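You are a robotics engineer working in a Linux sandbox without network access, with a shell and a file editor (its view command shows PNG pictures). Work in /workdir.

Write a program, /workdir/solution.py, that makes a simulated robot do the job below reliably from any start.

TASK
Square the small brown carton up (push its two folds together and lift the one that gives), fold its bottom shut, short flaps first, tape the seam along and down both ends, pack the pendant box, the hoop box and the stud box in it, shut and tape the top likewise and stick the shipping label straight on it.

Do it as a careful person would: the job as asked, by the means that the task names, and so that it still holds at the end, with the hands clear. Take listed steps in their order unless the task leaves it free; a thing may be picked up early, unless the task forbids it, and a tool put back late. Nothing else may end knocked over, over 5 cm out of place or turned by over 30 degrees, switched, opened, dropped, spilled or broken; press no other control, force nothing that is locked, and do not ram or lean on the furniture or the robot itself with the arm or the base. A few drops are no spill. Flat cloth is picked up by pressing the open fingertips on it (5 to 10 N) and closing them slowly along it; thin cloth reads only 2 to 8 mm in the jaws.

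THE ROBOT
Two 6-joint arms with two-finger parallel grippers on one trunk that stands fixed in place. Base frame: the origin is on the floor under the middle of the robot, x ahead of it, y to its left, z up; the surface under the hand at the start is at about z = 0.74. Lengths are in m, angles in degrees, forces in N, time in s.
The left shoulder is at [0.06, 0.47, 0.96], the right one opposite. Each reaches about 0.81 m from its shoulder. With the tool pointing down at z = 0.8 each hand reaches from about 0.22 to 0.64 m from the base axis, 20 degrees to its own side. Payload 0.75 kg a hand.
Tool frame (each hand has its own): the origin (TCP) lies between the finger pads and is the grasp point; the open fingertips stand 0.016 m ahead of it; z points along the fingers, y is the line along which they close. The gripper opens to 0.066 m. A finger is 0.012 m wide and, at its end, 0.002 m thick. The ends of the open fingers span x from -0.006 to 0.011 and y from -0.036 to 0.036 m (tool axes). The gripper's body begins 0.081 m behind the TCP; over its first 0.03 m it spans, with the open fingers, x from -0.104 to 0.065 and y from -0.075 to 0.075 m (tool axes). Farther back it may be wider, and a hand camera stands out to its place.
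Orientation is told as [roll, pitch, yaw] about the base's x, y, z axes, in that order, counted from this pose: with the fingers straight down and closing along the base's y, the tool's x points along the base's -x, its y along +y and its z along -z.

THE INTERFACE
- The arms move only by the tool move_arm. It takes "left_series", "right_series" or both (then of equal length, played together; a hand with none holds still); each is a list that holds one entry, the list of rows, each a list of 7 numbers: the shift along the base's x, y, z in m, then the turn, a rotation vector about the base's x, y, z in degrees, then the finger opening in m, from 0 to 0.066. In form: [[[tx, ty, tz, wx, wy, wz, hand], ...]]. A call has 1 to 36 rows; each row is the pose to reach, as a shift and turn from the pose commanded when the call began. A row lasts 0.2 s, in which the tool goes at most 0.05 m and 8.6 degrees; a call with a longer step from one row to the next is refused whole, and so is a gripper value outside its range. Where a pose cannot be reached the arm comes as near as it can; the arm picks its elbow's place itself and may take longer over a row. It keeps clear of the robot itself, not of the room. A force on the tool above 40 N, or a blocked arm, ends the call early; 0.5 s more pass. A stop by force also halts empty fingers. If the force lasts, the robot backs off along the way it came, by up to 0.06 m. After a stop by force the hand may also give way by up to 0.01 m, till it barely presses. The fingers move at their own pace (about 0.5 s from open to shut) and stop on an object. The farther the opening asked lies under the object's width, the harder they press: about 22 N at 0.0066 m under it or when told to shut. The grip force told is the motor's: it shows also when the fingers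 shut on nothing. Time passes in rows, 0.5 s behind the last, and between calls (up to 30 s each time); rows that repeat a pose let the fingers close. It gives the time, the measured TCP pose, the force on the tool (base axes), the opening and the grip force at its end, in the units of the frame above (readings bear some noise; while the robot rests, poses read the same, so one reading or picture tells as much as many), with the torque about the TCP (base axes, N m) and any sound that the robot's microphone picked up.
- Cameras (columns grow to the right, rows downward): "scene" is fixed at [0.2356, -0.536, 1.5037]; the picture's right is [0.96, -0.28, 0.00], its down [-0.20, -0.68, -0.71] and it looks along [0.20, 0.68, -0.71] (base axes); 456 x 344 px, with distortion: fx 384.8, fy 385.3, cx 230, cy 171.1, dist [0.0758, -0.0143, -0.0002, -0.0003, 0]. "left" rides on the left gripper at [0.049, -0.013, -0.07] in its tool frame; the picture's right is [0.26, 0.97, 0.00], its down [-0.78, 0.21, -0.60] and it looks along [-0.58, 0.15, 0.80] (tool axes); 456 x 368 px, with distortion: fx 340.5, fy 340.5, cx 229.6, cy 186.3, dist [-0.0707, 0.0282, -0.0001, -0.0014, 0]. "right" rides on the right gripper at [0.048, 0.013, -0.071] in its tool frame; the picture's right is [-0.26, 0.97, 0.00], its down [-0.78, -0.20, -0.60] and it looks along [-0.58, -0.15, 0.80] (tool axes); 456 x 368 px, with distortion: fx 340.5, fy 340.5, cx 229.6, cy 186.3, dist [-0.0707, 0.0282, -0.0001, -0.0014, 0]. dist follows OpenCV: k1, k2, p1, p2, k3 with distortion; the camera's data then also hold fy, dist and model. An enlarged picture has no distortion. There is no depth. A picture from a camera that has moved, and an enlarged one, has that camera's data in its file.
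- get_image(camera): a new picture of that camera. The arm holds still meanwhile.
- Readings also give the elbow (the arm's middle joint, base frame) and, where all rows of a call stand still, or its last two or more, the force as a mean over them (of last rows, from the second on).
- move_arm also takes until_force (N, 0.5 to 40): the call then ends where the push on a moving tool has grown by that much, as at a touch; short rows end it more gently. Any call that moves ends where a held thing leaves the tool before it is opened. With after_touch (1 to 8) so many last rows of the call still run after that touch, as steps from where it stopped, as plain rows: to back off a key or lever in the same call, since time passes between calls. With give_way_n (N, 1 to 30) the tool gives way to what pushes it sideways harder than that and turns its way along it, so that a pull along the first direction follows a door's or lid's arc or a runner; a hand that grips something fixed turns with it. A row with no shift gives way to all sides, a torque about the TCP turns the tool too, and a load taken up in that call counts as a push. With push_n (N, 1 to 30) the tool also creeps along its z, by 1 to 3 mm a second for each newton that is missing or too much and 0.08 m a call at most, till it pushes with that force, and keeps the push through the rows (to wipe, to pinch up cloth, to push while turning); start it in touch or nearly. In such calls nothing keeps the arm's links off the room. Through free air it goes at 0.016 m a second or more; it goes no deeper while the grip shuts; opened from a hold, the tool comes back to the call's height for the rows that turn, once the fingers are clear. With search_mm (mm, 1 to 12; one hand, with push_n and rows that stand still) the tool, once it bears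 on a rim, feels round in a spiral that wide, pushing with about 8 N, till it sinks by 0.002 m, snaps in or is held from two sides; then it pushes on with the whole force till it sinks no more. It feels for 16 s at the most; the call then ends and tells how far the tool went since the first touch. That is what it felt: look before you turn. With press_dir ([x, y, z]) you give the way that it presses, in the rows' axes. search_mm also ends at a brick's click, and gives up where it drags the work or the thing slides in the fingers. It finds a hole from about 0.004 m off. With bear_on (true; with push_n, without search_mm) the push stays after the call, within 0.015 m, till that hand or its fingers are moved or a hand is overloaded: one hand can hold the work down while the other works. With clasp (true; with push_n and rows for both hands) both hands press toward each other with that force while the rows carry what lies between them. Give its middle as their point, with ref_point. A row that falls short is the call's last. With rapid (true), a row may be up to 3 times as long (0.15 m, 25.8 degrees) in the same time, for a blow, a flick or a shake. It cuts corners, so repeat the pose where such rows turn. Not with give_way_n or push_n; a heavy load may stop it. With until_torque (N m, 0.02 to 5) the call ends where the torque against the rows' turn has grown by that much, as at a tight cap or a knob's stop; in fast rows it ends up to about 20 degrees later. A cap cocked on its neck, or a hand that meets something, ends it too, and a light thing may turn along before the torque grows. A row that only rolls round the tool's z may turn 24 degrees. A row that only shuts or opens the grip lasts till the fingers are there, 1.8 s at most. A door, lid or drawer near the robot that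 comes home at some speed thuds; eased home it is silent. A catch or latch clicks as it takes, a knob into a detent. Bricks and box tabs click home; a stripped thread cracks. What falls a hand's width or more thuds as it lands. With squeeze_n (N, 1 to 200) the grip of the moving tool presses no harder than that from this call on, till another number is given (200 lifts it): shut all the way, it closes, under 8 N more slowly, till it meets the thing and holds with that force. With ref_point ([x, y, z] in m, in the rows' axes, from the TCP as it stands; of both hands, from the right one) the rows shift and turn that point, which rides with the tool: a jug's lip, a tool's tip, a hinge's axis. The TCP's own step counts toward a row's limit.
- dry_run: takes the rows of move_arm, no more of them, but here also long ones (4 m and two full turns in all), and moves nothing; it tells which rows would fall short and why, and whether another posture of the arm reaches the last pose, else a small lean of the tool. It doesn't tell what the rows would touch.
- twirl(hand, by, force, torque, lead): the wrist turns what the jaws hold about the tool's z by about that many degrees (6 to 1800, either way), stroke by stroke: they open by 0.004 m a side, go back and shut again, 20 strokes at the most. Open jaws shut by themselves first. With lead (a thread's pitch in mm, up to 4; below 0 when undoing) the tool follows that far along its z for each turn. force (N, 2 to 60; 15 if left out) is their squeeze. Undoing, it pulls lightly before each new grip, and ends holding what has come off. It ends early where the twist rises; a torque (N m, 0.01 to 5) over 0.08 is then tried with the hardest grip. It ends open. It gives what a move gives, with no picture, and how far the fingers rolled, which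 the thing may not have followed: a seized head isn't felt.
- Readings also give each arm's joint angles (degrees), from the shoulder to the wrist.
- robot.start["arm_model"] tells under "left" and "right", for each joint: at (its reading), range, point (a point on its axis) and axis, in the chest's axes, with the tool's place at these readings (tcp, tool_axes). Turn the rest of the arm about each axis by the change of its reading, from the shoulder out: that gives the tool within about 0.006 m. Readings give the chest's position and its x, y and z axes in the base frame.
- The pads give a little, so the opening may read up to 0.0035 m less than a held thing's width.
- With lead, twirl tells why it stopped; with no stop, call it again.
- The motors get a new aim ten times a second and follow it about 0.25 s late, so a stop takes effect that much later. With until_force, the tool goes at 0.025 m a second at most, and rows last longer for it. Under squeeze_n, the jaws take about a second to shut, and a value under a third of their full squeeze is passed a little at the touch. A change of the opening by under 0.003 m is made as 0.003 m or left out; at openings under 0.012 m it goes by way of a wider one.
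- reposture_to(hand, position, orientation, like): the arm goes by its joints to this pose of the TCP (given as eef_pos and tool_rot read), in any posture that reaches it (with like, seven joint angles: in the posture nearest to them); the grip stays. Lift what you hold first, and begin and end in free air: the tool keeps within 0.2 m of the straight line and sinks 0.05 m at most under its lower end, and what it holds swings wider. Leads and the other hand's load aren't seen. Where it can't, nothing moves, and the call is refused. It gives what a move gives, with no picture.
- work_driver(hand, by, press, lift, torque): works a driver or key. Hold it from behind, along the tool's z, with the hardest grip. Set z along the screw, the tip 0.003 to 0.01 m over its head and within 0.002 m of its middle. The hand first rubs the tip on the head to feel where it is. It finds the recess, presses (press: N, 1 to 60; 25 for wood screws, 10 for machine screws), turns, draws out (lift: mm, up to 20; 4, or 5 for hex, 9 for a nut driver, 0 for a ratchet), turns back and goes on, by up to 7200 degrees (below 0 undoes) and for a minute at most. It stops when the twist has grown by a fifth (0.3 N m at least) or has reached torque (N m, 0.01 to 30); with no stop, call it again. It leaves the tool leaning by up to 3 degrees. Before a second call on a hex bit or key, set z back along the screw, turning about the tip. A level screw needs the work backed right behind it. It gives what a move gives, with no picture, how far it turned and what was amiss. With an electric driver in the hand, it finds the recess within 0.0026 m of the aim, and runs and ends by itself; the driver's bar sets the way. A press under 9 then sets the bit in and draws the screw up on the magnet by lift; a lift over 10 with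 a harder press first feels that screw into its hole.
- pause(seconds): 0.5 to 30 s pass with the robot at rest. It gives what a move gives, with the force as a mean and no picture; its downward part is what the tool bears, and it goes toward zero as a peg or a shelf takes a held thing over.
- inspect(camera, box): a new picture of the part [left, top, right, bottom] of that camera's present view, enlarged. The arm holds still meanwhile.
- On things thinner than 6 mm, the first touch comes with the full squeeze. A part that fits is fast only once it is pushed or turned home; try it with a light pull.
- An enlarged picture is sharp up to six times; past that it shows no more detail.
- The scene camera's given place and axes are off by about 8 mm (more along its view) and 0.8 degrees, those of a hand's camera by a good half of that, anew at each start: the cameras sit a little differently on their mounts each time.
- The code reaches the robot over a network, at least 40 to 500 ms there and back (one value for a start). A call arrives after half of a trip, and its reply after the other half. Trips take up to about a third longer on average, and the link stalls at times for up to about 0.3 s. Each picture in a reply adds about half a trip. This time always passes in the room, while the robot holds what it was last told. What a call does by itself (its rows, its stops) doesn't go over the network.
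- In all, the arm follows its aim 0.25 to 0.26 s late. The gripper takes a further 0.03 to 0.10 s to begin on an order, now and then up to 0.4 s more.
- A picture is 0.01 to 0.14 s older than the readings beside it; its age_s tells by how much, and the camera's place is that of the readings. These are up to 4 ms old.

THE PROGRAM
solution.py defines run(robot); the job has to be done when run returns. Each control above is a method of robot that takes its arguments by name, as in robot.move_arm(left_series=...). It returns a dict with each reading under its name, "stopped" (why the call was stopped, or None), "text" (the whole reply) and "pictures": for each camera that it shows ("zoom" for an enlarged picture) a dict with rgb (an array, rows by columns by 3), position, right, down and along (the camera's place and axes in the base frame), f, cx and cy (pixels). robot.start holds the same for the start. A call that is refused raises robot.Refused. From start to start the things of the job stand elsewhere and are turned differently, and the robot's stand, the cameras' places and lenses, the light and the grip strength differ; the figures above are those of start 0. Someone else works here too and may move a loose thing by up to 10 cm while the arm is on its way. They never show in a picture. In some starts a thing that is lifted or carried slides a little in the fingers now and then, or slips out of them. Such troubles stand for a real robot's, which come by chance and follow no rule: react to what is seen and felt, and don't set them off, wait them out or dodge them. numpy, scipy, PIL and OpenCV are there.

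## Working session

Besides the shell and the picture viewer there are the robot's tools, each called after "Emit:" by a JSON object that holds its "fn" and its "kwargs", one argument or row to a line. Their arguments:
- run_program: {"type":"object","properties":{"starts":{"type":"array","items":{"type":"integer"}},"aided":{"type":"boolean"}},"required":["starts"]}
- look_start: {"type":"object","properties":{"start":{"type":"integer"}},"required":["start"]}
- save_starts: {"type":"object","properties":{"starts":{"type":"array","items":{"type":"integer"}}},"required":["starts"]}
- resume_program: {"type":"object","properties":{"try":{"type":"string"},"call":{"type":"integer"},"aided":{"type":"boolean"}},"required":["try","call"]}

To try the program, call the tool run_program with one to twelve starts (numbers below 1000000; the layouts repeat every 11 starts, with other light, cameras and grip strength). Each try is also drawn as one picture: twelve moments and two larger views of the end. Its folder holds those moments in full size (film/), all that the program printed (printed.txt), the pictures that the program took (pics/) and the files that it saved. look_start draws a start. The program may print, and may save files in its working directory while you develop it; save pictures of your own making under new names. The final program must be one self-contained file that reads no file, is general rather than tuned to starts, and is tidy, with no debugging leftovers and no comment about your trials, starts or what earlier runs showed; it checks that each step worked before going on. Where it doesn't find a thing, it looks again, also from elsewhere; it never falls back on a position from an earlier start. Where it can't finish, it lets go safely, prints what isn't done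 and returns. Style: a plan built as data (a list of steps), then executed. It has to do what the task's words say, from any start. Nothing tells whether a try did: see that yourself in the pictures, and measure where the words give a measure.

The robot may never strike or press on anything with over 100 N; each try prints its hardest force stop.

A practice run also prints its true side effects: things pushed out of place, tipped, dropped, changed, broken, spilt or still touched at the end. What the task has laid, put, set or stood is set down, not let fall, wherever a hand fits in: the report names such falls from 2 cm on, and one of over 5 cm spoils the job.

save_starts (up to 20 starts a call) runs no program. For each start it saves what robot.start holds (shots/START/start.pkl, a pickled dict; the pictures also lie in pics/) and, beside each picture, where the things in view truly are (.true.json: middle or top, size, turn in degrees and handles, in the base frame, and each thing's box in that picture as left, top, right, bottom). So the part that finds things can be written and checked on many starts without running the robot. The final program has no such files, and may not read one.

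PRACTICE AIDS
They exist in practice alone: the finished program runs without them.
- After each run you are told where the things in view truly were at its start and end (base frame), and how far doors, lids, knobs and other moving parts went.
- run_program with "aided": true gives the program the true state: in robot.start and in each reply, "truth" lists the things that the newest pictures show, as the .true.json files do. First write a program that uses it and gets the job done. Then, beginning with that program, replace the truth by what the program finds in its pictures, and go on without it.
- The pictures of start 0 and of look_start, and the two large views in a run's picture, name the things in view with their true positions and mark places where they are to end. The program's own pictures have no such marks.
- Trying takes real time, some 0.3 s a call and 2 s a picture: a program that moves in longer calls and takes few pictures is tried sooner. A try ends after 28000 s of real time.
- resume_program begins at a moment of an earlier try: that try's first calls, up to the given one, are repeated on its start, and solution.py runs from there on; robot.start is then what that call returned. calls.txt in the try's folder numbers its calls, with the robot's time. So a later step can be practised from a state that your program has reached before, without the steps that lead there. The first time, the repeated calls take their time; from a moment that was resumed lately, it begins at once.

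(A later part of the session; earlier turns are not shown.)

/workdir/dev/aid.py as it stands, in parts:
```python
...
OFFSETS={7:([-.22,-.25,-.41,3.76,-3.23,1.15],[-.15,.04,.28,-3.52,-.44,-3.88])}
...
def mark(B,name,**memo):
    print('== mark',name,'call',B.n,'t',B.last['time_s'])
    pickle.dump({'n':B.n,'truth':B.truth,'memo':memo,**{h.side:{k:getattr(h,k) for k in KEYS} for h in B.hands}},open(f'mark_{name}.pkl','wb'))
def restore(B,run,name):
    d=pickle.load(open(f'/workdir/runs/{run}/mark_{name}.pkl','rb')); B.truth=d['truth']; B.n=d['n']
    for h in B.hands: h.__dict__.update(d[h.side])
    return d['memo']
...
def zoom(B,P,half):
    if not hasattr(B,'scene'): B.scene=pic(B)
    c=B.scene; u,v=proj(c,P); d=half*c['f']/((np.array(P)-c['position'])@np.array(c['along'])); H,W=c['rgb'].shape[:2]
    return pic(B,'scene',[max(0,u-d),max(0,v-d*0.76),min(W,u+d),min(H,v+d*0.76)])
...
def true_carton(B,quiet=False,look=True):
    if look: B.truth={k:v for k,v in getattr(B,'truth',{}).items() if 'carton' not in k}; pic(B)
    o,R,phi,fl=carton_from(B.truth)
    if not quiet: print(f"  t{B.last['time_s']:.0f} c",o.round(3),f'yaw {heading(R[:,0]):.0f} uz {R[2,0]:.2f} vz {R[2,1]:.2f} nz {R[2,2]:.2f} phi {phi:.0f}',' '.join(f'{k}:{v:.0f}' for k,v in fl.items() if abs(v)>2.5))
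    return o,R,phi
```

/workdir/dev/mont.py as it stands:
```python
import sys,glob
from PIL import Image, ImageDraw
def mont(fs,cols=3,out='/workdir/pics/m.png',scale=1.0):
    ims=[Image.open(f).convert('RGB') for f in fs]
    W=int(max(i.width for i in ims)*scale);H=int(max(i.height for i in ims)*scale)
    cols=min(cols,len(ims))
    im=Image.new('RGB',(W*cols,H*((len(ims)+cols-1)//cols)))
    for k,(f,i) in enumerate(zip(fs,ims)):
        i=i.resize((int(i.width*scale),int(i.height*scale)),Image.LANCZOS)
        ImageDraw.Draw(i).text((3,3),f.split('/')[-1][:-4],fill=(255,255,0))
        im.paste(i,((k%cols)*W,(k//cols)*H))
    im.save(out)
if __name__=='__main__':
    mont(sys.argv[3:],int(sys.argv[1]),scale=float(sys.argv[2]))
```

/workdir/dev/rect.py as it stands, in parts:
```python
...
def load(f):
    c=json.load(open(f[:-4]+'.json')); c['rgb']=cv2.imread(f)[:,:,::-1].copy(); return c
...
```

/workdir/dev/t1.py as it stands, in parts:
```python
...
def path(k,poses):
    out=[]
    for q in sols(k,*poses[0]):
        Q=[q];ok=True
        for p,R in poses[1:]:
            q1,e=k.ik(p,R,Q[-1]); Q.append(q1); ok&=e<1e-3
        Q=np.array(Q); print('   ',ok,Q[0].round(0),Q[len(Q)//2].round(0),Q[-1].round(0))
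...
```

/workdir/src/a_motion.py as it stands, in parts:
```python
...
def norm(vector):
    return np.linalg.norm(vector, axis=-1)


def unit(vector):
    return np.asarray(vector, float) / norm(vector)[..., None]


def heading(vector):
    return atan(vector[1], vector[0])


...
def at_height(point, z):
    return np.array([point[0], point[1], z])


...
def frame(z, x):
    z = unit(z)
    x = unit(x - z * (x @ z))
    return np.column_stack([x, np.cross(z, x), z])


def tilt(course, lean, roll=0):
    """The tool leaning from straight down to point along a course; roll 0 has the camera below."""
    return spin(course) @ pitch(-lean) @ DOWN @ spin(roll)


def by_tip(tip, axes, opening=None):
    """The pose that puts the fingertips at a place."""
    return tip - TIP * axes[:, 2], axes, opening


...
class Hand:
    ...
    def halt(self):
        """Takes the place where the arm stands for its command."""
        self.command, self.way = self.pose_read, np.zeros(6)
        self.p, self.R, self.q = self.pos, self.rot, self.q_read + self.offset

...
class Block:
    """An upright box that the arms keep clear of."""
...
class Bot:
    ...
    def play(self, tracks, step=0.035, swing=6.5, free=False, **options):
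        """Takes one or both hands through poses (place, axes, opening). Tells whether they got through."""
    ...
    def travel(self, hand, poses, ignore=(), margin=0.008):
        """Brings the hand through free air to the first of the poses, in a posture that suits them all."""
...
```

```bash
cd /workdir; cat dev/aid.py; cat dev/st.py
```

```text
"""practice aids: truth, marks, logs"""
import pickle, sys, glob
import numpy as np
np.set_printoptions(precision=3,suppress=True,linewidth=170)
for f in sorted(glob.glob('/workdir/src/[a-y]_*.py')): exec(compile(open(f).read(),f,'exec'))
OFFSETS={7:([-.22,-.25,-.41,3.76,-3.23,1.15],[-.15,.04,.28,-3.52,-.44,-3.88])}
_call=Bot.call
def call(s,name,**a):
    r=_call(s,name,**a); s.n=getattr(s,'n',0)+1
    if not hasattr(s,'truth'): s.truth={}
    for t in r.get('truth',[]): s.truth[t['name'].replace('small brown ','')]=t
    for l in r['text'].split('\n'):
        if 'left_eef_pos' in r and not l.startswith(('left_','right_','time_s','chest','left joints allow','right joints allow','stopped: None','stops so far','taken')): print('   #',l[:160])
    return r
Bot.call=call
Hand.__repr__=lambda s:f"{s.side[0]} {s.pos} lag {np.round(s.lag*1000).astype(int)} F {np.round(s.force).astype(int)} w {s.width:.4f}"
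KEYS=('command','way','sag','w','p','R','q','offset','load')
def mark(B,name,**memo):
    print('== mark',name,'call',B.n,'t',B.last['time_s'])
    pickle.dump({'n':B.n,'truth':B.truth,'memo':memo,**{h.side:{k:getattr(h,k) for k in KEYS} for h in B.hands}},open(f'mark_{name}.pkl','wb'))
def restore(B,run,name):
    d=pickle.load(open(f'/workdir/runs/{run}/mark_{name}.pkl','rb')); B.truth=d['truth']; B.n=d['n']
    for h in B.hands: h.__dict__.update(d[h.side])
    return d['memo']
def pic(B,cam='scene',box=None):
    r=B.call('get_image',camera=cam) if box is None else B.call('inspect',camera=cam,box=[int(b) for b in box])
    return list(r['pictures'].values())[0]
def proj(c,P):
    P=np.asarray(P,float)-np.array(c['position']); z=P@np.array(c['along']); x=P@np.array(c['right'])/z; y=P@np.array(c['down'])/z
    return np.stack([c['f']*x+c['cx'],c.get('fy',c['f'])*y+c['cy']],-1)
def zoom(B,P,half):
    if not hasattr(B,'scene'): B.scene=pic(B)
    c=B.scene; u,v=proj(c,P); d=half*c['f']/((np.array(P)-c['position'])@np.array(c['along'])); H,W=c['rgb'].shape[:2]
    return pic(B,'scene',[max(0,u-d),max(0,v-d*0.76),min(W,u+d),min(H,v+d*0.76)])
def carton_from(truth):
    E={k[7:]:v for k,v in truth.items() if k.startswith('carton ') and 'pivot' in v}
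    phi=[(180-v['now'] if k=='back wall' else v['now']) for k,v in E.items() if 'wall' in k]
    phi=phi[0] if phi else 90.
    c,s=cos(phi),sin(phi); a=np.array([0.1,0,0]); b=0.075*np.array([c,0,s]); v=np.array([0,1.,0]); n=np.array([s,0,-c])
    M={'right wall':(a-b,-v),'back wall':(a+b,-v),'left wall':(b-a,-v)}
    for nm,sg in (('bottom',-1),('top',1)):
        M[f'front {nm} flap']=(-b+sg*0.0457*v-[0,0,0.0015],sg*a/0.1); M[f'back {nm} flap']=(b+sg*0.0457*v+[0,0,0.002],-sg*a/0.1)
        M[f'left {nm} flap']=(-a+sg*0.0418*v-0.002*n,-sg*b/0.075); M[f'right {nm} flap']=(a+sg*0.0418*v+0.002*n,sg*b/0.075)
    P=np.array([M[k][0] for k in E]); Q=np.array([E[k]['pivot'] for k in E])
    R=Rotation.align_vectors(np.vstack([Q-Q.mean(0),[0.03*np.array(E[k]['axis']) for k in E]]),np.vstack([P-P.mean(0),[0.03*M[k][1] for k in E]]))[0].as_matrix()
    return Q.mean(0)-R@P.mean(0),R,phi,{k[0]+k.split()[1][0].replace('b','B'):v['now'] for k,v in sorted(E.items()) if 'flap' in k}
def true_carton(B,quiet=False,look=True):
    if look: B.truth={k:v for k,v in getattr(B,'truth',{}).items() if 'carton' not in k}; pic(B)
    o,R,phi,fl=carton_from(B.truth)
    if not quiet: print(f"  t{B.last['time_s']:.0f} c",o.round(3),f'yaw {heading(R[:,0]):.0f} uz {R[2,0]:.2f} vz {R[2,1]:.2f} nz {R[2,2]:.2f} phi {phi:.0f}',' '.join(f'{k}:{v:.0f}' for k,v in fl.items() if abs(v)>2.5))
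    return o,R,phi
from util import *
def tcp(tip,R): return np.array(tip,float)-0.016*R[:,2]
def true_carton(B,cams=('scene',),quiet=False):
    B.truth={k:v for k,v in B.truth.items() if 'carton' not in k}
    for c in cams: B.pic(c)
    E={k[7:]:v for k,v in B.truth.items() if k.startswith('carton ') and 'pivot' in v}
    phi=[(180-v['now'] if k=='back wall' else v['now']) for k,v in E.items() if 'wall' in k]
    phi=phi[0] if phi else 90.
    c,s=np.cos(np.radians(phi)),np.sin(np.radians(phi)); a=np.array([0.1,0,0]); b=0.075*np.array([c,0,s]); v=np.array([0,1.,0]); n=np.array([s,0,-c])
    M={'right wall':(a-b,-v),'back wall':(a+b,-v),'left wall':(b-a,-v)}
    for nm,sg in (('bottom',-1),('top',1)):
        M[f'front {nm} flap']=(-b+sg*0.0457*v-[0,0,0.0015],sg*a/0.1); M[f'back {nm} flap']=(b+sg*0.0457*v+[0,0,0.002],-sg*a/0.1)
        M[f'left {nm} flap']=(-a+sg*0.0418*v-0.002*n,-sg*b/0.075); M[f'right {nm} flap']=(a+sg*0.0418*v+0.002*n,sg*b/0.075)
    P=np.array([M[k][0] for k in E]); Q=np.array([E[k]['pivot'] for k in E])
    R=Rot.align_vectors(np.vstack([Q-Q.mean(0),[0.03*np.array(E[k]['axis']) for k in E]]),np.vstack([P-P.mean(0),[0.03*M[k][1] for k in E]]))[0].as_matrix()
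    o=Q.mean(0)-R@P.mean(0)
    if not quiet: print(f"  t{B.last['time_s']} carton",o.round(3),'u',R[:,0].round(2),'v',R[:,1].round(2),'phi',round(phi,1),' '.join(k[0]+k.split()[1][0].replace('b','B')+f":{v['now']:.0f}" for k,v in sorted(E.items()) if 'flap' in k and abs(v['now'])>2))
    return o,R,phi

def Rz(a): return rv([0,0,a])
def yaw_of(u): return np.degrees(np.arctan2(u[1],u[0]))
def wrap(a): return (a+180)%360-180
def arc(phi,u,r=0.15): return r*(np.cos(np.radians(phi))*u+np.sin(np.radians(phi))*UP)
def park(B): B.play({B.L:[([0.33,0.42,1.05],R0)],B.R:[([0.33,-0.42,1.05],R0)]},free=True)
def move_box(B,h,name,dest,yaw):
  for k in range(3):
    t=B.truth[name]; y=(t['yaw']-(45 if h.side=='right' else -45)+90)%180-90+(45 if h.side=='right' else -45)
    R=Rz(y)@R0; p=np.array(t['centre'])+0.007*UP
    B.fly(h,(p+0.12*UP,R,0.066),(p+0.05*UP,)); B.go(h,p,v=0.02); B.go(h,w=0)
    R1=Rz(yaw)@R0; d=np.array([*dest,p[2]])
    B.fly(h,(p+0.045*UP,),(d+0.045*UP,R1))
    if h.width<0.04: B.fly(h,(h.p+0.1*UP,None,0.066)); B.fly(h,([0.33,-0.42,1.05],R0)); B.pic(); continue
    B.go(h,d-0.002*UP,v=0.012); B.go(h,w=0.066); B.fly(h,(d+0.12*UP,)); return
def touch(B,h,d,dist,step=0.003):
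    """steps along d until something stands in the way"""
    log=[]; F=-h.force@d
    for k in range(int(dist/step)):
        a=h.pos; B.go(h,h.p+step*d); m=(h.pos-a)@d; log.append(f'{m*1000:.1f}/{-h.force@d:.0f}')
        lost=m<0.0006 and -h.force@d>F+3; F=-h.force@d
        if lost: break
    print('  touch',h.side[0],h.pos,' '.join(log)); return lost
def touch_down(B,h,tip,R,w,z=T):
    p=tcp([tip[0],tip[1],z+0.014],R)
    B.fly(h,(p+0.07*UP,R,w),(p+0.02*UP,)); B.go(h,p,v=0.01); return touch(B,h,-UP,0.045)
def slide_blank(B,goal,gyaw):
    L=B.L
    for k in range(3):
        o,Rc,phi=true_carton(B); u=Rc[:,0]; c=o-0.075*u; yaw=yaw_of(u)
        d=np.r_[np.array(goal)-c[:2],0]; a=wrap(gyaw-yaw)
        if np.linalg.norm(d)<0.02 and abs(a)<6: break
        touch_down(B,L,c+0.02*u,Rz(yaw)@R0,0.066,T+0.01)
        p=L.p; B.play({L:[(p,)]*3+[(p+d+(Rz(a)@u-u)*0.02+0.004*unit(d),Rz(a)@L.R)]},v=0.012,wv=3,push_n=7); print(L)
        B.go(L,L.p+0.05*UP); B.jump(L,L.pos+[0,0.15,0.15],R0)
def begin(B):
    for h in (B.L,B.R): B.jump(h,h.pos+0.02*UP,R0)
def open_blank(B):
    L,R=B.L,B.R
    o,Rc,phi=true_carton(B); yaw=yaw_of(Rc[:,0]); u=Rz(yaw)[:,0]; c=o-0.075*u
    touch_down(B,L,c-0.12*u,tilt(yaw,19,180),0); print(L)
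    touch_down(B,R,c+0.27*u,tilt(yaw+180,15),0); z=R.pos[2]; B.go(R,np.r_[R.p[:2],z+0.005])
    for k in range(14):
        p=R.p-0.005*u; p[2]+=(z+0.005-R.pos[2])*(1 if k==0 else 0.7)
        B.go(R,p)
        if R.dp@u>0.005: break
    print(k,R,L.force)
    tip=R.pos+0.016*R.R[:,2]-0.015*u; h=tip-arc(2,u)
    def at(a): Q=tilt(yaw+180,15+a*0.25); return tcp(h+arc(a,u)+0.009*u*np.clip((a-35)/30,0,1)-0.003*UP*np.clip((a-35)/30,0,1),Q),Q
    B.play({R:[at(a) for a in (10,20,30)]},v=0.01); print(R,L); true_carton(B)
    B.play({R:[at(a) for a in (40,50,60,70,77)]},v=0.01); print(R,L); true_carton(B)
    B.play({R:[at(a) for a in range(70,29,-10)]},v=0.02); B.fly(R,(R.p+0.07*u+0.02*UP,)); 
def hinge_of(B,quiet=False):
    o,Rc,phi=true_carton(B,quiet=quiet); yaw=yaw_of(Rc[:,0]); u=Rz(yaw)[:,0]
    h=o+0.1*u-0.5*arc(phi,u); h[2]=T+0.002
    return h,u,yaw,phi
def feel(B,h,d,n=14,z=None,lag=0.005):
    """steps sideways until the hand lags"""
    for k in range(n):
        p=h.p+0.005*d
        if z is not None: p[2]+=(z-h.pos[2])*0.7
        B.go(h,p)
        if k and -h.dp@d>lag: return k
def overbend(B,top):
    L,R=B.L,B.R
    h,u,yaw,phi=hinge_of(B); assert phi>15
    def pose(F,t):
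        Q=tilt(yaw+180,t,90); y=Q[:,1]*-np.sign(Q[:,1]@u)
        return tcp(F-0.033*y,Q),Q,0.066
    a0=18; F=h+arc(a0,u)-0.03*u+0.006*UP
    B.fly(R,pose(F+0.03*u+0.07*UP,20),pose(F+0.04*UP,20)); B.play({R:[pose(F,20)]},v=0.012); true_carton(B)
    p=R.p; k=feel(B,R,-u,z=R.p[2]); print(k,R); B.pic('right'); F=F+(R.p-p)-arc(a0,u); true_carton(B)
    def at(a,dz=0,t=20): return pose(F+arc(a,u)+dz*UP,t)
    B.play({R:[at(a,0.002) for a in range(a0+8,51,8)]+[at(60,0.001),at(70,0,18),at(76,-0.003,15),at(78,-0.008,12)]},v=0.01); print(R,L.force); true_carton(B)
    B.go(L,L.p-0.02*u+0.012*UP,v=0.01); B.fly(L,(L.p-0.1*u+0.04*UP,),(L.p-0.15*u+0.15*UP,))
    B.play({R:[at(a,np.interp(a,[100,120],[-0.008,0]),np.interp(a,[80,110,136],[12,10,16])) for a in (90,100,110,120,130,top)]},v=0.01); print(R); true_carton(B)
    B.play({R:[at(a,0.004,14) for a in range(top-10,89,-10)]},v=0.01)
    B.fly(R,(R.p+0.04*u+0.06*UP,),(R.p+0.2*u+0.08*UP,)); true_carton(B)
def level(R):
    """nearest frame whose axes are level or plumb"""
    k=np.argmax(abs(R[2])); M=R.copy(); M[:,k]=UP*np.sign(R[2,k]); j=(k+1)%3
    M[:,j]=unit(M[:,j]*[1,1,0]); M[:,(k+2)%3]=np.cross(M[:,k],M[:,j]); return M
def stand_up(B,goal):
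    L,R=B.L,B.R; c,M,phi=true_carton(B); u,v,n=level(M).T; t=np.radians(15)
    def both(c,A,gap):
        out={}
        for h,sg in ((L,1),(R,-1)):
            Q=A@frame(sg*np.cos(t)*u+np.sin(t)*v,x=-v); out[h]=(tcp(c+A@(0.022*n-sg*gap*u),Q),Q,0.066)
        return out
    def run(seq,**kw): B.play({h:[both(*s)[h] for s in seq] for h in (L,R)},**kw); print(L,'\n',R)
    I=np.eye(3)
    for h in (L,R):
        p,Q,w=both(c+0.08*UP,I,0.17)[h]; B.go(h,h.p+0.05*UP,w=0.066); B.jump(h,p,Q,like=[30,25,135,135,75,-80])
    run([(c,I,0.15),(c,I,0.125)],free=True); run([(c,I,0.094)],v=0.01); true_carton(B)
    g=np.r_[goal,T+0.122]; A=lambda a: Rz(wrap(-90-yaw_of(u))*a/90)@rv(-a*u)
    run([(c+0.09*UP,I,0.094)],v=0.02); true_carton(B)
    run([((c+0.09*UP)*(1-a/90)+(g+0.045*UP)*a/90,A(a),0.094) for a in range(10,91,10)],wv=5); true_carton(B)
    run([(g-0.002*UP,A(90),0.094)],v=0.008); true_carton(B)
    run([(g,A(90),0.12)],v=0.008); run([(g+0.02*UP,A(90),0.17)],free=True); true_carton(B)
class Ends:
    def __init__(s,B,rim):
        s.B=B; s.rim=rim; s.look()
    def look(s):
        c,M,phi=true_carton(s.B); u=level(M)[:,0]; s.u=u*-np.sign(u[1]); s.c=np.r_[c[:2],s.rim]
    def inward(s,h): return s.u if h.side=='left' else -s.u
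    def flap(s,h,a,off=0.004,t=38):
        i=s.inward(h); Q=tilt(yaw_of(i),t,180); r=np.interp(a,[0,90],[0.05,0.045])
        return tcp(s.c-0.1*i+arc(90-a,i,r)+arc(180-a,i,off),Q),Q,0.066
    def wall(s,h,off,depth=0.015,t=55):
        i=s.inward(h); Q=tilt(yaw_of(i),t,180)
        return tcp(s.c-(0.104+off)*i-depth*UP,Q),Q,0.066
class Flaps:
    """the four flaps that point up"""
    def __init__(s,B,rim): s.B=B; s.rim=rim; s.look()
    def look(s):
        c,M,phi=true_carton(s.B); u=level(M)[:,0]; s.u=u*-np.sign(u[1]); s.n=np.cross(UP,s.u); s.c=np.r_[c[:2],s.rim]
    def hinge(s,k):
        i,d,z={'left':(s.u,0.1,0),'right':(-s.u,0.1,0),'near':(s.n,0.077,0.004),'far':(-s.n,0.077,0.004)}[k]
        return s.c-d*i+z*UP,i
    def pinch(s,h,k,lean,top,side=0):
        B=s.B; hinge,i=s.hinge(k); ax=np.cross(UP,i); e=ax*np.sign(ax@([0.06,0.47 if h is B.L else -0.47,0]-hinge))
        Q0=frame(-UP*np.cos(np.radians(lean))-e*np.sin(np.radians(lean)),x=e)
        def at(a,w,r=0.056): M=rv(a*ax); return hinge+side*e+M@(0.056*UP+(r-0.056)*Q0[:,2]/Q0[2,2]),M@Q0,w
        B.fly(h,(np.r_[h.p[:2],max(h.p[2],s.rim+0.13)],),at(0,0.066,0.125),at(0,0.066,0.11)); B.play({h:[at(0,0.066)]},v=0.015); B.go(h,w=0); print(k,h)
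        B.play({h:[at(a,0) for a in np.linspace(0,top,5)[1:]]},wv=3); true_carton(B)
        B.play({h:[at(top*0.7,0.03)]}); B.fly(h,at(top*0.55,0.04,0.125)); s.look()
    def push(s,h,k,Q,a0,top,r=0.05,side=0,hold=0):
        B=s.B; hinge,i=s.hinge(k)
        def at(a,off=0.004): return tcp(hinge+side*s.u+arc(90-a,i,r)+arc(180-a,i,off),Q),Q,0
        p=at(a0,0.025)[0]
        B.fly(h,(np.r_[h.p[:2],max(h.p[2],s.rim+0.13)],),(np.r_[p[:2],s.rim+0.12],Q,0),at(a0,0.025))
        B.play({h:[at(a) for a in np.linspace(a0,60,5)]},v=0.012); print(k,h); true_carton(B)
        B.play({h:[at(a) for a in np.linspace(60,top,6)]},v=0.012); print(k,h); true_carton(B)
        for _ in range(hold): B.note(B.robot.pause(seconds=30))
        B.play({h:[at(a,0.008) for a in np.linspace(top,40,6)]},v=0.02); B.fly(h,(np.r_[h.p[:2],s.rim+0.12],)); s.look()
```

View /workdir/start0/pics/000_scene.png

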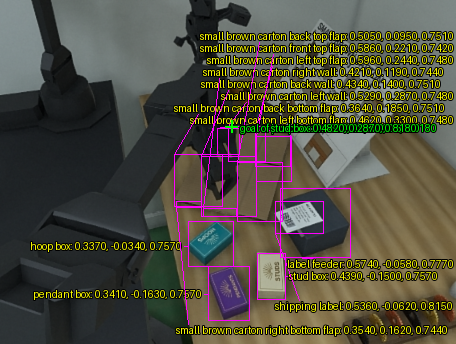

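```bash
cd /workdir; ls runs/031_start7 runs/031_start7/pics runs/031_start7/film | head -70; cat dev/util.py; cat dev/last.sh dev/show.sh; cat shots/7/pics/*scene*.true.json | python3 -c "
import json,sys
d=json.load(sys.stdin)
for t in (d if isinstance(d,list) else d.get('things',d)): print(t)
" | cut -c1-260
```

```text
runs/031_start7:
calls.txt
film
film.png
mark_short.pkl
mark_square.pkl
mark_stood.pkl
pics
printed.txt
solution.py

runs/031_start7/film:
00_85s.png
01_92s.png
02_100s.png
03_113s.png
04_119s.png
05_127s.png
06_139s.png
07_144s.png
08_153s.png
09_158s.png
10_166s.png
11_168s.png

runs/031_start7/pics:
077_scene.json
077_scene.png
081_scene.json
081_scene.png
091_right.json
091_right.png
092_scene.json
092_scene.png
094_scene.json
094_scene.png
099_scene.json
099_scene.png
102_scene.json
102_scene.png
103_scene.json
103_scene.png
111_scene.json
111_scene.png
113_scene.json
113_scene.png
115_scene.json
115_scene.png
117_scene.json
117_scene.png
120_scene.json
120_scene.png
121_scene.json
121_scene.png
129_scene.json
129_scene.png
131_scene.json
131_scene.png
133_scene.json
133_scene.png
135_scene.json
135_scene.png
137_scene.json
137_scene.png
139_scene.json
139_scene.png
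from core import *
CAM={'left':(np.array([0.049,-0.013,-0.07]),np.array([[0.26,0.97,0],[-0.78,0.21,-0.6],[-0.58,0.15,0.8]]).T),
     'right':(np.array([0.048,0.013,-0.071]),np.array([[-0.26,0.97,0],[-0.78,-0.2,-0.6],[-0.58,-0.15,0.8]]).T)}
def campose(side,eye,target,down):
    """tool pose for a camera at eye looking at target, picture's down near 'down'"""
    C=frame(np.array(target)-np.array(eye),y=down); c,Rc=CAM[side]; Rc=Rot.from_matrix(Rc).as_matrix()
    R=C@Rc.T; return np.array(eye)-R@c,R
def proj(c,P):
    P=np.asarray(P,float)-np.array(c['position']); z=P@np.array(c['along']); x=P@np.array(c['right'])/z; y=P@np.array(c['down'])/z
    if 'dist' in c:
        k1,k2,p1,p2,k3=c['dist']; r=x*x+y*y; f=1+k1*r+k2*r*r+k3*r**3
        x,y=x*f+2*p1*x*y+p2*(r+2*x*x),y*f+p1*(r+2*y*y)+2*p2*x*y
    return np.stack([c['f']*x+c['cx'],c.get('fy',c['f'])*y+c['cy']],-1)
def zoom(B,P,half,cam='scene',c=None):
    c=c or B.scene; u,v=proj(c,P); d=half*c['f']/((np.array(P)-c['position'])@np.array(c['along']))
    H,W=c['rgb'].shape[:2]
    return B.pic(cam,[max(0,u-d),max(0,v-d*0.76),min(W,u+d),min(H,v+d*0.76)])
def tilt(heading,t,roll=0):
    """tool leaning t deg from straight down, pointing toward heading; roll 0: camera underneath"""
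    return rv([0,0,heading])@rv([0,-t,0])@R0@rv([0,0,roll])
def angles(B):
    B.truth={}
    B.pic('scene')
    o=[]
    for n,t in sorted(B.truth.items()):
        if n.startswith('carton') and 'now' in t: o.append(''.join(w[0] if w!='bottom' else 'B' for w in n.split()[1:])+f":{t['now']:.0f}")
    c=B.truth.get('carton'); i=B.truth.get('carton inside')
    print('  t',B.last['time_s'],' '.join(o),'|',c and (c['centre'],c['yaw'],c['tilt']),i and (i['top'],i['yaw']))
UP=np.array([0,0,1.])
def gunR(alpha,th):
    s=np.array([np.cos(np.radians(alpha)),np.sin(np.radians(alpha)),0])
    t=np.radians(th); X=-UP*np.cos(t)-s*np.sin(t); Y=-s*np.cos(t)+UP*np.sin(t)
    return np.column_stack([X,Y,np.cross(X,Y)])

def sols(K,p,R):
    out=[]; rng=np.random.default_rng(0)
    for k in range(16):
        q0=np.array([40,10,90,rng.uniform(-170,170),rng.uniform(-100,100),rng.uniform(-170,170)])
        q,e=K.ik(p,R,q0,80)
        if e<1e-3 and not any(abs(q-o).max()<3 for o in out): out.append(q)
    return sorted(out,key=lambda q:abs(q[3]))
ROLLER=np.array([0.141,-0.05,0])
def graspG(tau): return frame([np.sin(np.radians(tau)),0,-np.cos(np.radians(tau))],y=[0,1,0])
import sys as _s, io as _io
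class Quiet:
    """keeps the run's reply short: the log goes to log.txt"""
    def __enter__(s): s.o=_s.stdout; _s.stdout=open('log.txt','w',buffering=1)
    def __exit__(s,*a): _s.stdout=s.o
from scipy.optimize import least_squares
def true_gun(B,guess):
    t=B.truth['red tape gun']; c=np.array(t['centre']); h=np.array(t['handles'][0])
    def res(x):
        R=rv(x)@guess
        f=(abs(R[2])*[0.1535,0.0625,0.029]).sum()
        return np.r_[(c+R@[-0.0934,-0.017,0]-h)/0.0005,(np.degrees(np.arccos(R[2,2]))-t['tilt'])/0.4,
                     ((np.degrees(np.arctan2(R[1,0],R[0,0]))-t['yaw']+180)%360-180)*np.hypot(R[0,0],R[1,0])/0.5,x/4]
    R=rv(least_squares(res,np.zeros(3),loss='soft_l1').x)@guess
    return c,R
#!/bin/bash
D=$(ls -d /workdir/runs/* | tail -1); cut -c1-${2:-190} $D/printed.txt | tail -${1:-60}
#!/bin/bash
# show.sh cols scale [grep pattern] [max]
D=$(ls -d /workdir/runs/* | tail -1); python3 /workdir/dev/mont.py $1 $2 $(ls $D/pics/*.png | grep -v /000_ | grep -E "${3:-.}" | ${4:-head -20})
{'name': 'pendant box', 'centre': [0.26, -0.044, 0.757], 'size': [0.09, 0.055, 0.034], 'yaw': 0.0, 'tilt': 0, 'foot_top_z': [0.74, 0.774], 'box': [215, 268, 260, 313]}
{'name': 'small brown carton inside', 'top': [0.33, 0.275, 0.818], 'size': [0.188, 0.138], 'yaw': -90.0}
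{'name': 'hoop box', 'centre': [0.549, 0.082, 0.757], 'size': [0.09, 0.055, 0.034], 'yaw': -180.0, 'tilt': 0, 'foot_top_z': [0.74, 0.774], 'box': [296, 177, 340, 210]}
{'name': 'stud box', 'centre': [0.413, -0.146, 0.757], 'size': [0.09, 0.055, 0.034], 'yaw': 34.0, 'tilt': 0, 'foot_top_z': [0.74, 0.774], 'box': [305, 274, 346, 328]}
{'name': 'shipping label', 'centre': [0.563, -0.05, 0.815], 'size': [0.06, 0.09, 0.0], 'yaw': -90.0, 'tilt': 0, 'foot_top_z': [0.814, 0.816], 'box': [336, 205, 385, 243]}
{'name': 'small brown carton right wall', 'centre': [0.37, 0.1, 0.744], 'moves': 'turns', 'axis': [-1.0, 0.0, 0.0], 'pivot': [0.37, 0.175, 0.743], 'now': 2.0, 'shut_open': [90.0, 0.0]}
{'name': 'small brown carton left wall', 'centre': [0.37, 0.3, 0.748], 'moves': 'turns', 'axis': [-1.0, 0.0, 0.0], 'pivot': [0.37, 0.225, 0.749], 'now': 2.0, 'shut_open': [90.0, 0.0], 'box': [189, 140, 242, 189]}
{'name': 'small brown carton back wall', 'centre': [0.37, 0.125, 0.751], 'moves': 'turns', 'axis': [-1.0, 0.0, 0.0], 'pivot': [0.37, 0.025, 0.749], 'now': 178.0, 'shut_open': [90.0, 0.0], 'box': [212, 176, 262, 253]}
{'name': 'small brown carton right bottom flap', 'centre': [0.29, 0.1, 0.744], 'handles': [[0.26, 0.124, 0.744]], 'moves': 'turns', 'axis': [0.0, 1.0, -0.03], 'pivot': [0.328, 0.1, 0.744], 'now': -0.0, 'shut_open': [90.0, 0.0], 'box': [221, 253, 248, 266]}
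{'name': 'small brown carton left top flap', 'centre': [0.45, 0.3, 0.748], 'handles': [[0.48, 0.3, 0.748]], 'moves': 'turns', 'axis': [0.0, 1.0, -0.03], 'pivot': [0.412, 0.3, 0.748], 'now': 0.0, 'shut_open': [90.0, 0.0], 'box': [217, 131, 253, 176]}
{'name': 'small brown carton front top flap', 'centre': [0.454, 0.275, 0.742], 'handles': [[0.484, 0.275, 0.742]], 'moves': 'turns', 'axis': [0.0, -1.0, 0.0], 'pivot': [0.416, 0.275, 0.742], 'now': 0.0, 'shut_open': [90.0, 0.0]}
{'name': 'small brown carton back bottom flap', 'centre': [0.286, 0.125, 0.751], 'handles': [[0.256, 0.093, 0.751]], 'moves': 'turns', 'axis': [0.0, -1.0, 0.0], 'pivot': [0.324, 0.125, 0.751], 'now': 0.0, 'shut_open': [90.0, 0.0], 'box': [185, 190, 248, 266]}
{'name': 'small brown carton right top flap', 'centre': [0.45, 0.1, 0.744], 'handles': [[0.48, 0.1, 0.744]], 'moves': 'turns', 'axis': [0.0, -1.0, 0.03], 'pivot': [0.412, 0.1, 0.744], 'now': -0.0, 'shut_open': [90.0, 0.0]}
{'name': 'small brown carton left bottom flap', 'centre': [0.29, 0.3, 0.748], 'handles': [[0.26, 0.276, 0.749]], 'moves': 'turns', 'axis': [0.0, -1.0, 0.03], 'pivot': [0.328, 0.3, 0.748], 'now': 0.0, 'shut_open': [90.0, 0.0], 'box': [165, 151, 212, 200]}
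{'name': 'small brown carton back top flap', 'centre': [0.454, 0.125, 0.751], 'handles': [[0.484, 0.125, 0.751]], 'moves': 'turns', 'axis': [0.0, 1.0, 0.0], 'pivot': [0.416, 0.125, 0.751], 'now': 0.0, 'shut_open': [90.0, 0.0], 'box': [244, 176, 309, 230]}
{'name': 'small brown carton front bottom flap', 'centre': [0.286, 0.275, 0.742], 'handles': [[0.256, 0.307, 0.742]], 'moves': 'turns', 'axis': [0.0, 1.0, 0.0], 'pivot': [0.324, 0.275, 0.742], 'now': 0.0, 'shut_open': [90.0, 0.0], 'box': [164, 162, 212, 218]}
```

```bash
cd /workdir; cat > solution.py <<'EOF'
import sys; sys.path.insert(0,'/workdir/dev')
exec(open('/workdir/dev/aid.py').read())
exec(open('/workdir/dev/x.py').read())
EOF
cat > dev/x.py <<'EOF'
class Rim:
    def __init__(s,B,z): s.B=B; s.z=z; s.look()
    def look(s):
        c,M,phi=true_carton(s.B); u=unit(M[:,0]*[1,1,0]); s.u=u*-np.sign(u[1]); s.n=np.cross(UP,s.u); s.c=at_height(c,s.z)
        s.B.blocks['carton']=Block(s.c,(0.208,0.158),s.z+0.08,heading(s.u))
def flank(hinge,inward,course,x,z,lean,w):
    A=tilt(course,lean,180); return by_tip(hinge+x*inward+z*UP+0.006*A[:,0],A,w)
PATH=[(-.02,.11,88),(.015,.10,88),(.015,.082,88),(.055,.069,88),(.072,.055,88),(.078,.038,82),(.07,.018,74),(.055,.002,66)]
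def run(robot):
    B=Bot(robot); L,R=B.hands; B.n=99
    for h,o in zip(B.hands,OFFSETS[7]): h.offset=np.array(o); h.halt(); print(h,h.q)
    for h in B.hands: B.hop(h,h.q+[-3,-3,0,0,0,0])
    K=Rim(B,0.9035)
    T={h:[flank(K.c-0.102*i,i,heading(i),*a,0.04) for a in PATH] for h,i in ((L,K.u),(R,-K.u))}
    for h in B.hands:
        B.travel(h,T[h],ignore=['carton']); print(h,h.q)
    B.play({h:T[h][1:2] for h in B.hands},free=True); print(L,R); zoom(B,K.c+0.03*UP,0.22)
    for k in range(2,len(PATH)):
        B.play({h:T[h][k:k+1] for h in B.hands},step=0.008,swing=3); print(PATH[k],L,R); true_carton(B)
    zoom(B,K.c+0.03*UP,0.22)
    mark(B,'short')
EOF
```

```text
(no output)
```

Emit:
{"fn": "resume_program", "kwargs": {
  "try": "031_start7",
  "call": 99,
  "aided": true
}}

```text
start 7: the program ran to its end; ended at 166 s after 27 calls; force stops 0; side effects: order carton left bottom is still touched; order carton right bottom is still touched; picture: runs/044_start7/film.png
truly, at the start (base frame, m): pendant box middle [0.26, -0.044, 0.757], turned 0.0 degrees; small brown carton inside top [0.33, 0.275, 0.818], turned -90.0 degrees; hoop box middle [0.549, 0.082, 0.757], turned -180.0 degrees; stud box middle [0.413, -0.146, 0.757], turned 34.0 degrees; shipping label middle [0.563, -0.05, 0.815], turned -90.0 degrees; small brown carton right wall middle [0.37, 0.1, 0.744], turned to 2.0 degrees (shut 90.0, open 0.0); small brown carton left wall middle [0.37, 0.3, 0.748], turned to 2.0 degrees (shut 90.0, open 0.0); small brown carton back wall middle [0.37, 0.125, 0.751], turned to 178.0 degrees (shut 90.0, open 0.0); small brown carton right bottom flap middle [0.29, 0.1, 0.744], turned to -0.0 degrees (shut 90.0, open 0.0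); small brown carton left top flap middle [0.45, 0.3, 0.748], turned to 0.0 degrees (shut 90.0, open 0.0); small brown carton front top flap middle [0.454, 0.275, 0.742], turned to 0.0 degrees (shut 90.0, open 0.0); small brown carton back bottom flap middle [0.286, 0.125, 0.751], turned to 0.0 degrees (shut 90.0, open 0.0); small brown carton right top flap middle [0.45, 0.1, 0.744], turned to -0.0 degrees (shut 90.0, open 0.0); small brown carton left bottom flap middle [0.29, 0.3, 0.748], turned to 0.0 degrees (shut 90.0, open 0.0); small brown carton back top flap middle [0.454, 0.125, 0.751], turned to 0.0 degrees (shut 90.0, open 0.0); small brown carton front bottom flap middle [0.286, 0.275, 0.742], turned to 0.0 degrees (shut 90.0, open 0.0)
truly, at the end (base frame, m): small brown carton middle [0.258, 0.046, 0.861], turned -105.0 degrees; small brown carton inside top [0.332, 0.026, 0.901], turned -105.0 degrees; hoop box middle [0.549, 0.082, 0.757], turned -180.0 degrees; shipping label middle [0.563, -0.05, 0.815], turned -90.0 degrees; small brown carton left bottom flap middle [0.346, 0.086, 0.912], turned to 76.5 degrees (shut 90.0, open 0.0); small brown carton right bottom flap middle [0.316, -0.039, 0.907], turned to 83.6 degrees (shut 90.0, open 0.0); small brown carton left wall middle [0.357, 0.121, 0.861], turned to 87.4 degrees (shut 90.0, open 0.0); small brown carton right wall middle [0.305, -0.076, 0.861], turned to 87.4 degrees (shut 90.0, open 0.0); small brown carton front bottom flap middle [0.258, 0.046, 0.945], turned to 0.2 degrees (shut 90.0, open 0.0); small brown carton back bottom flap middle [0.405, 0.0, 0.945], turned to -0.0 degrees (shut 90.0, open 0.0); small brown carton back wall middle [0.404, 0.0, 0.861], turned to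 92.6 degrees (shut 90.0, open 0.0); small brown carton left top flap middle [0.357, 0.121, 0.782], turned to 0.0 degrees (shut 90.0, open 0.0); small brown carton right top flap middle [0.305, -0.076, 0.782], turned to -0.0 degrees (shut 90.0, open 0.0); small brown carton front top flap middle [0.258, 0.045, 0.778], turned to 0.9 degrees (shut 90.0, open 0.0); small brown carton back top flap middle [0.404, 0.0, 0.778], turned to 0.5 degrees (shut 90.0, open 0.0); label feeder middle [0.601, -0.05, 0.777], turned -90.0 degrees
truly, parts that move: small brown carton right wall turns from 90 (shut) to 0 (open) degrees: 2 at the start, 2 to 91.5 on the way, 87.4 at the end; small brown carton left wall turns from 90 (shut) to 0 (open) degrees: 2 at the start, 2 to 91.5 on the way, 87.4 at the end; small brown carton back wall turns from 90 (shut) to 0 (open) degrees: 178 at the start, 88.5 to 178 on the way, 92.6 at the end; small brown carton right bottom flap turns from 90 (shut) to 0 (open) degrees: -0 at the start, -0 to 83.6 on the way, 83.6 at the end; small brown carton left top flap turns from 90 (shut) to 0 (open) degrees: 0 at the start, 0 to 0 on the way, 0 at the end; small brown carton front top flap turns from 90 (shut) to 0 (open) degrees: 0 at the start, -0.6 to 0.9 on the way, 0.9 at the end; small brown carton back bottom flap turns from 90 (shut) to 0 (open) degrees: 0 at the start, 0 to 0 on the way, -0 at the end; small brown carton right top flap turns from 90 (shut) to 0 (open) degrees: -0 at the start, -0 to -0 on the way, -0 at the end
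l [0.386 0.212 0.881] lag [0 0 0] F [ 4 -2 -6] w 0.0660 [ 12.08  25.65 127.69  97.46  68.17  29.05]
r [ 0.359 -0.171  0.878] lag [0 0 0] F [ 6  3 -6] w 0.0660 [ 19.25  26.54 125.48  95.98  67.36  25.12]
  t146 c [0.334 0.031 0.861] yaw -104 uz -0.00 vz -1.00 nz 0.00 phi 92 
l [0.366 0.165 1.011] lag [ 0  0 -9] F [-5  1  1] w 0.0400 [ 17.413  17.802 114.108  90.853  86.055  48.122]
r [ 0.299 -0.103  1.01 ] lag [ -1  -1 -11] F [2 0 2] w 0.0400 [ 42.076   1.639 138.76  137.771  56.295  25.384]
l [0.358 0.132 1.008] lag [ 0  1 -3] F [-5  3  2] w 0.0400 r [ 0.311 -0.069  1.01 ] lag [ 2 -1  0] F [-4 -6  1] w 0.0400
(0.015, 0.082, 88) l [0.357 0.13  0.993] lag [-2 -1  1] F [1 0 3] w 0.0400 r [ 0.308 -0.067  0.992] lag [-1  1  0] F [2 1 4] w 0.0400
  t158 c [0.334 0.031 0.861] yaw -104 uz -0.00 vz -1.00 nz -0.00 phi 92 
(0.055, 0.069, 88) l [0.351 0.092 0.986] lag [3 0 6] F [-6  6  6] w 0.0403 r [ 0.321 -0.03   0.984] lag [ 3 -1  5] F [-4 -7  5] w 0.0400
  t160 c [0.337 0.035 0.861] yaw -104 uz -0.00 vz -1.00 nz -0.00 phi 88 lB:24 rB:26
(0.072, 0.055, 88) l [0.345 0.073 0.973] lag [ 1 -3  8] F [-4  4  8] w 0.0400 r [ 0.326 -0.014  0.973] lag [ 3 -1  8] F [-2 -6  6] w 0.0400
  t161 c [0.337 0.035 0.861] yaw -104 uz -0.00 vz -1.00 nz -0.00 phi 88 lB:42 rB:42
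(0.078, 0.038, 82) l [0.343 0.065 0.963] lag [ 0 -4 14] F [0 0 1] w 0.0400 r [ 0.326 -0.005  0.959] lag [1 2 9] F [-2 -3  5] w 0.0400
  t163 c [0.336 0.035 0.861] yaw -104 uz -0.00 vz -1.00 nz 0.00 phi 88 lB:51 rB:54
(0.07, 0.018, 74) l [0.342 0.067 0.948] lag [-3 -8 16] F [ 0 -4  3] w 0.0400 r [ 0.323 -0.009  0.952] lag [ 0  5 20] F [1 5 3] w 0.0400
  t164 c [0.335 0.036 0.861] yaw -104 uz -0.00 vz -1.00 nz -0.00 phi 88 lB:64 rB:59
(0.055, 0.002, 66) l [0.351 0.086 0.926] lag [ 3 -2  9] F [ 4 -2  1] w 0.0400 r [ 0.319 -0.025  0.923] lag [-1  1  5] F [ 3  5 -2] w 0.0400
  t166 c [0.331 0.023 0.861] yaw -105 uz -0.00 vz -1.00 nz -0.00 phi 87 lB:76 rB:84
== mark short call 126 t 165.7
```

```bash
cd /workdir; ls runs/044_start7/pics; dev/show.sh 2 1.3 zoom
```

```text
125_scene.json
125_scene.png
128_scene.json
128_scene.png
139_scene.json
139_scene.png
140_zoom.json
140_zoom.png
142_scene.json
142_scene.png
144_scene.json
144_scene.png
146_scene.json
146_scene.png
148_scene.json
148_scene.png
150_scene.json
150_scene.png
152_scene.json
152_scene.png
153_zoom.json
153_zoom.png
```

View /workdir/pics/m.png

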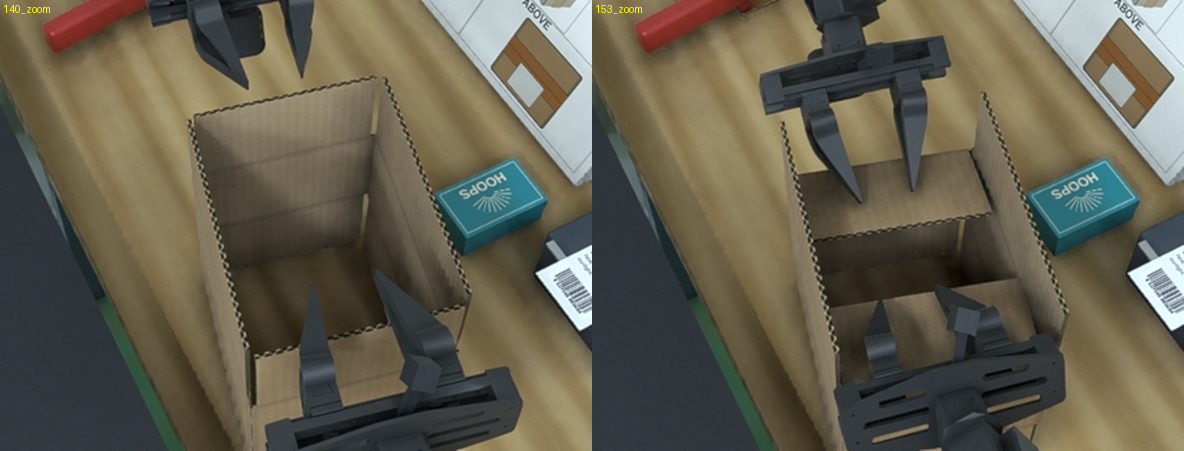

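```bash
cd /workdir; tail -4 runs/044_start7/calls.txt | cut -c1-150
python3 - <<'EOF'
s=open('/workdir/dev/x.py').read()
s=s[:s.index('def run')]
open('/workdir/dev/x0.py','w').write(s+'''
def settle(B,goals,most=0.02,n=3):
    for _ in range(n):
        err={h:h.pos-g for h,g in goals.items()}
        if max(norm(e) for e in err.values())<0.0015: break
        B.play({h:[(goals[h]+np.clip(h.p-e-goals[h],-most,most),)] for h,e in err.items()})
''')
open('/workdir/dev/x.py','w').write('''exec(open('/workdir/dev/x0.py').read())
def run(robot):
    B=Bot(robot); L,R=B.hands; restore(B,'044_start7','short')
    K=Rim(B,0.9035)
    F=lambda h,*a: flank(K.c+h.sign*-0.102*K.u,h.sign*K.u,heading(h.sign*K.u),*a,0.04)
    B.play({h:[F(h,0.045,-0.002,60)] for h in B.hands},step=0.006,swing=3); print(L,R); true_carton(B)
    settle(B,{h:h.p for h in B.hands}); print(L,R); K.look()
    B.go(L,F(L,0.045,0.025,66),F(L,0.03,0.05,70),step=0.012); B.fly(L,F(L,0.0,0.11,70)); print(L,R); K.look()
    def V(x,z,side=0.035): 
        A=frame(-UP,-K.n); return by_tip(K.c+x*K.u+side*K.n+z*UP,A,OPEN)
    T=[V(-0.023,0.11),V(-0.023,0.05),V(-0.02,0.03),V(-0.012,0.006),V(0,0.005),V(0,0.002)]
    B.travel(L,T,ignore=['carton']); print(L,L.q)
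    B.fly(L,T[1]); print(L)
    for p in T[2:]:
        B.go(L,p,step=0.006); print(L,R); true_carton(B)
    settle(B,{L:L.p}); print(L); zoom(B,K.c+0.03*UP,0.22)
    B.go(R,F(R,0.04,0.02,66),F(R,0.0,0.05,70),step=0.012); B.fly(R,F(R,-0.05,0.09,75)); print(L,R); K.look()
    mark(B,'held')
    G=[flank(K.c-0.077*K.n+0.004*UP+0.035*K.u,K.n,heading(K.n)+35,*a,0.0) for a in PATH]
    B.travel(R,G,ignore=['carton']); print(R,R.q)
    B.fly(R,G[1]); print(R); zoom(B,K.c+0.03*UP,0.22)
    for k in range(2,len(PATH)):
        B.go(R,G[k],step=0.008,swing=3); print(PATH[k],L,R); true_carton(B)
    zoom(B,K.c+0.03*UP,0.22)
    mark(B,'A')
''')
EOF
```

```text
123 164.3 s get_image
124 165.7 s move_arm
125 165.8 s get_image
126 166.1 s inspect
```

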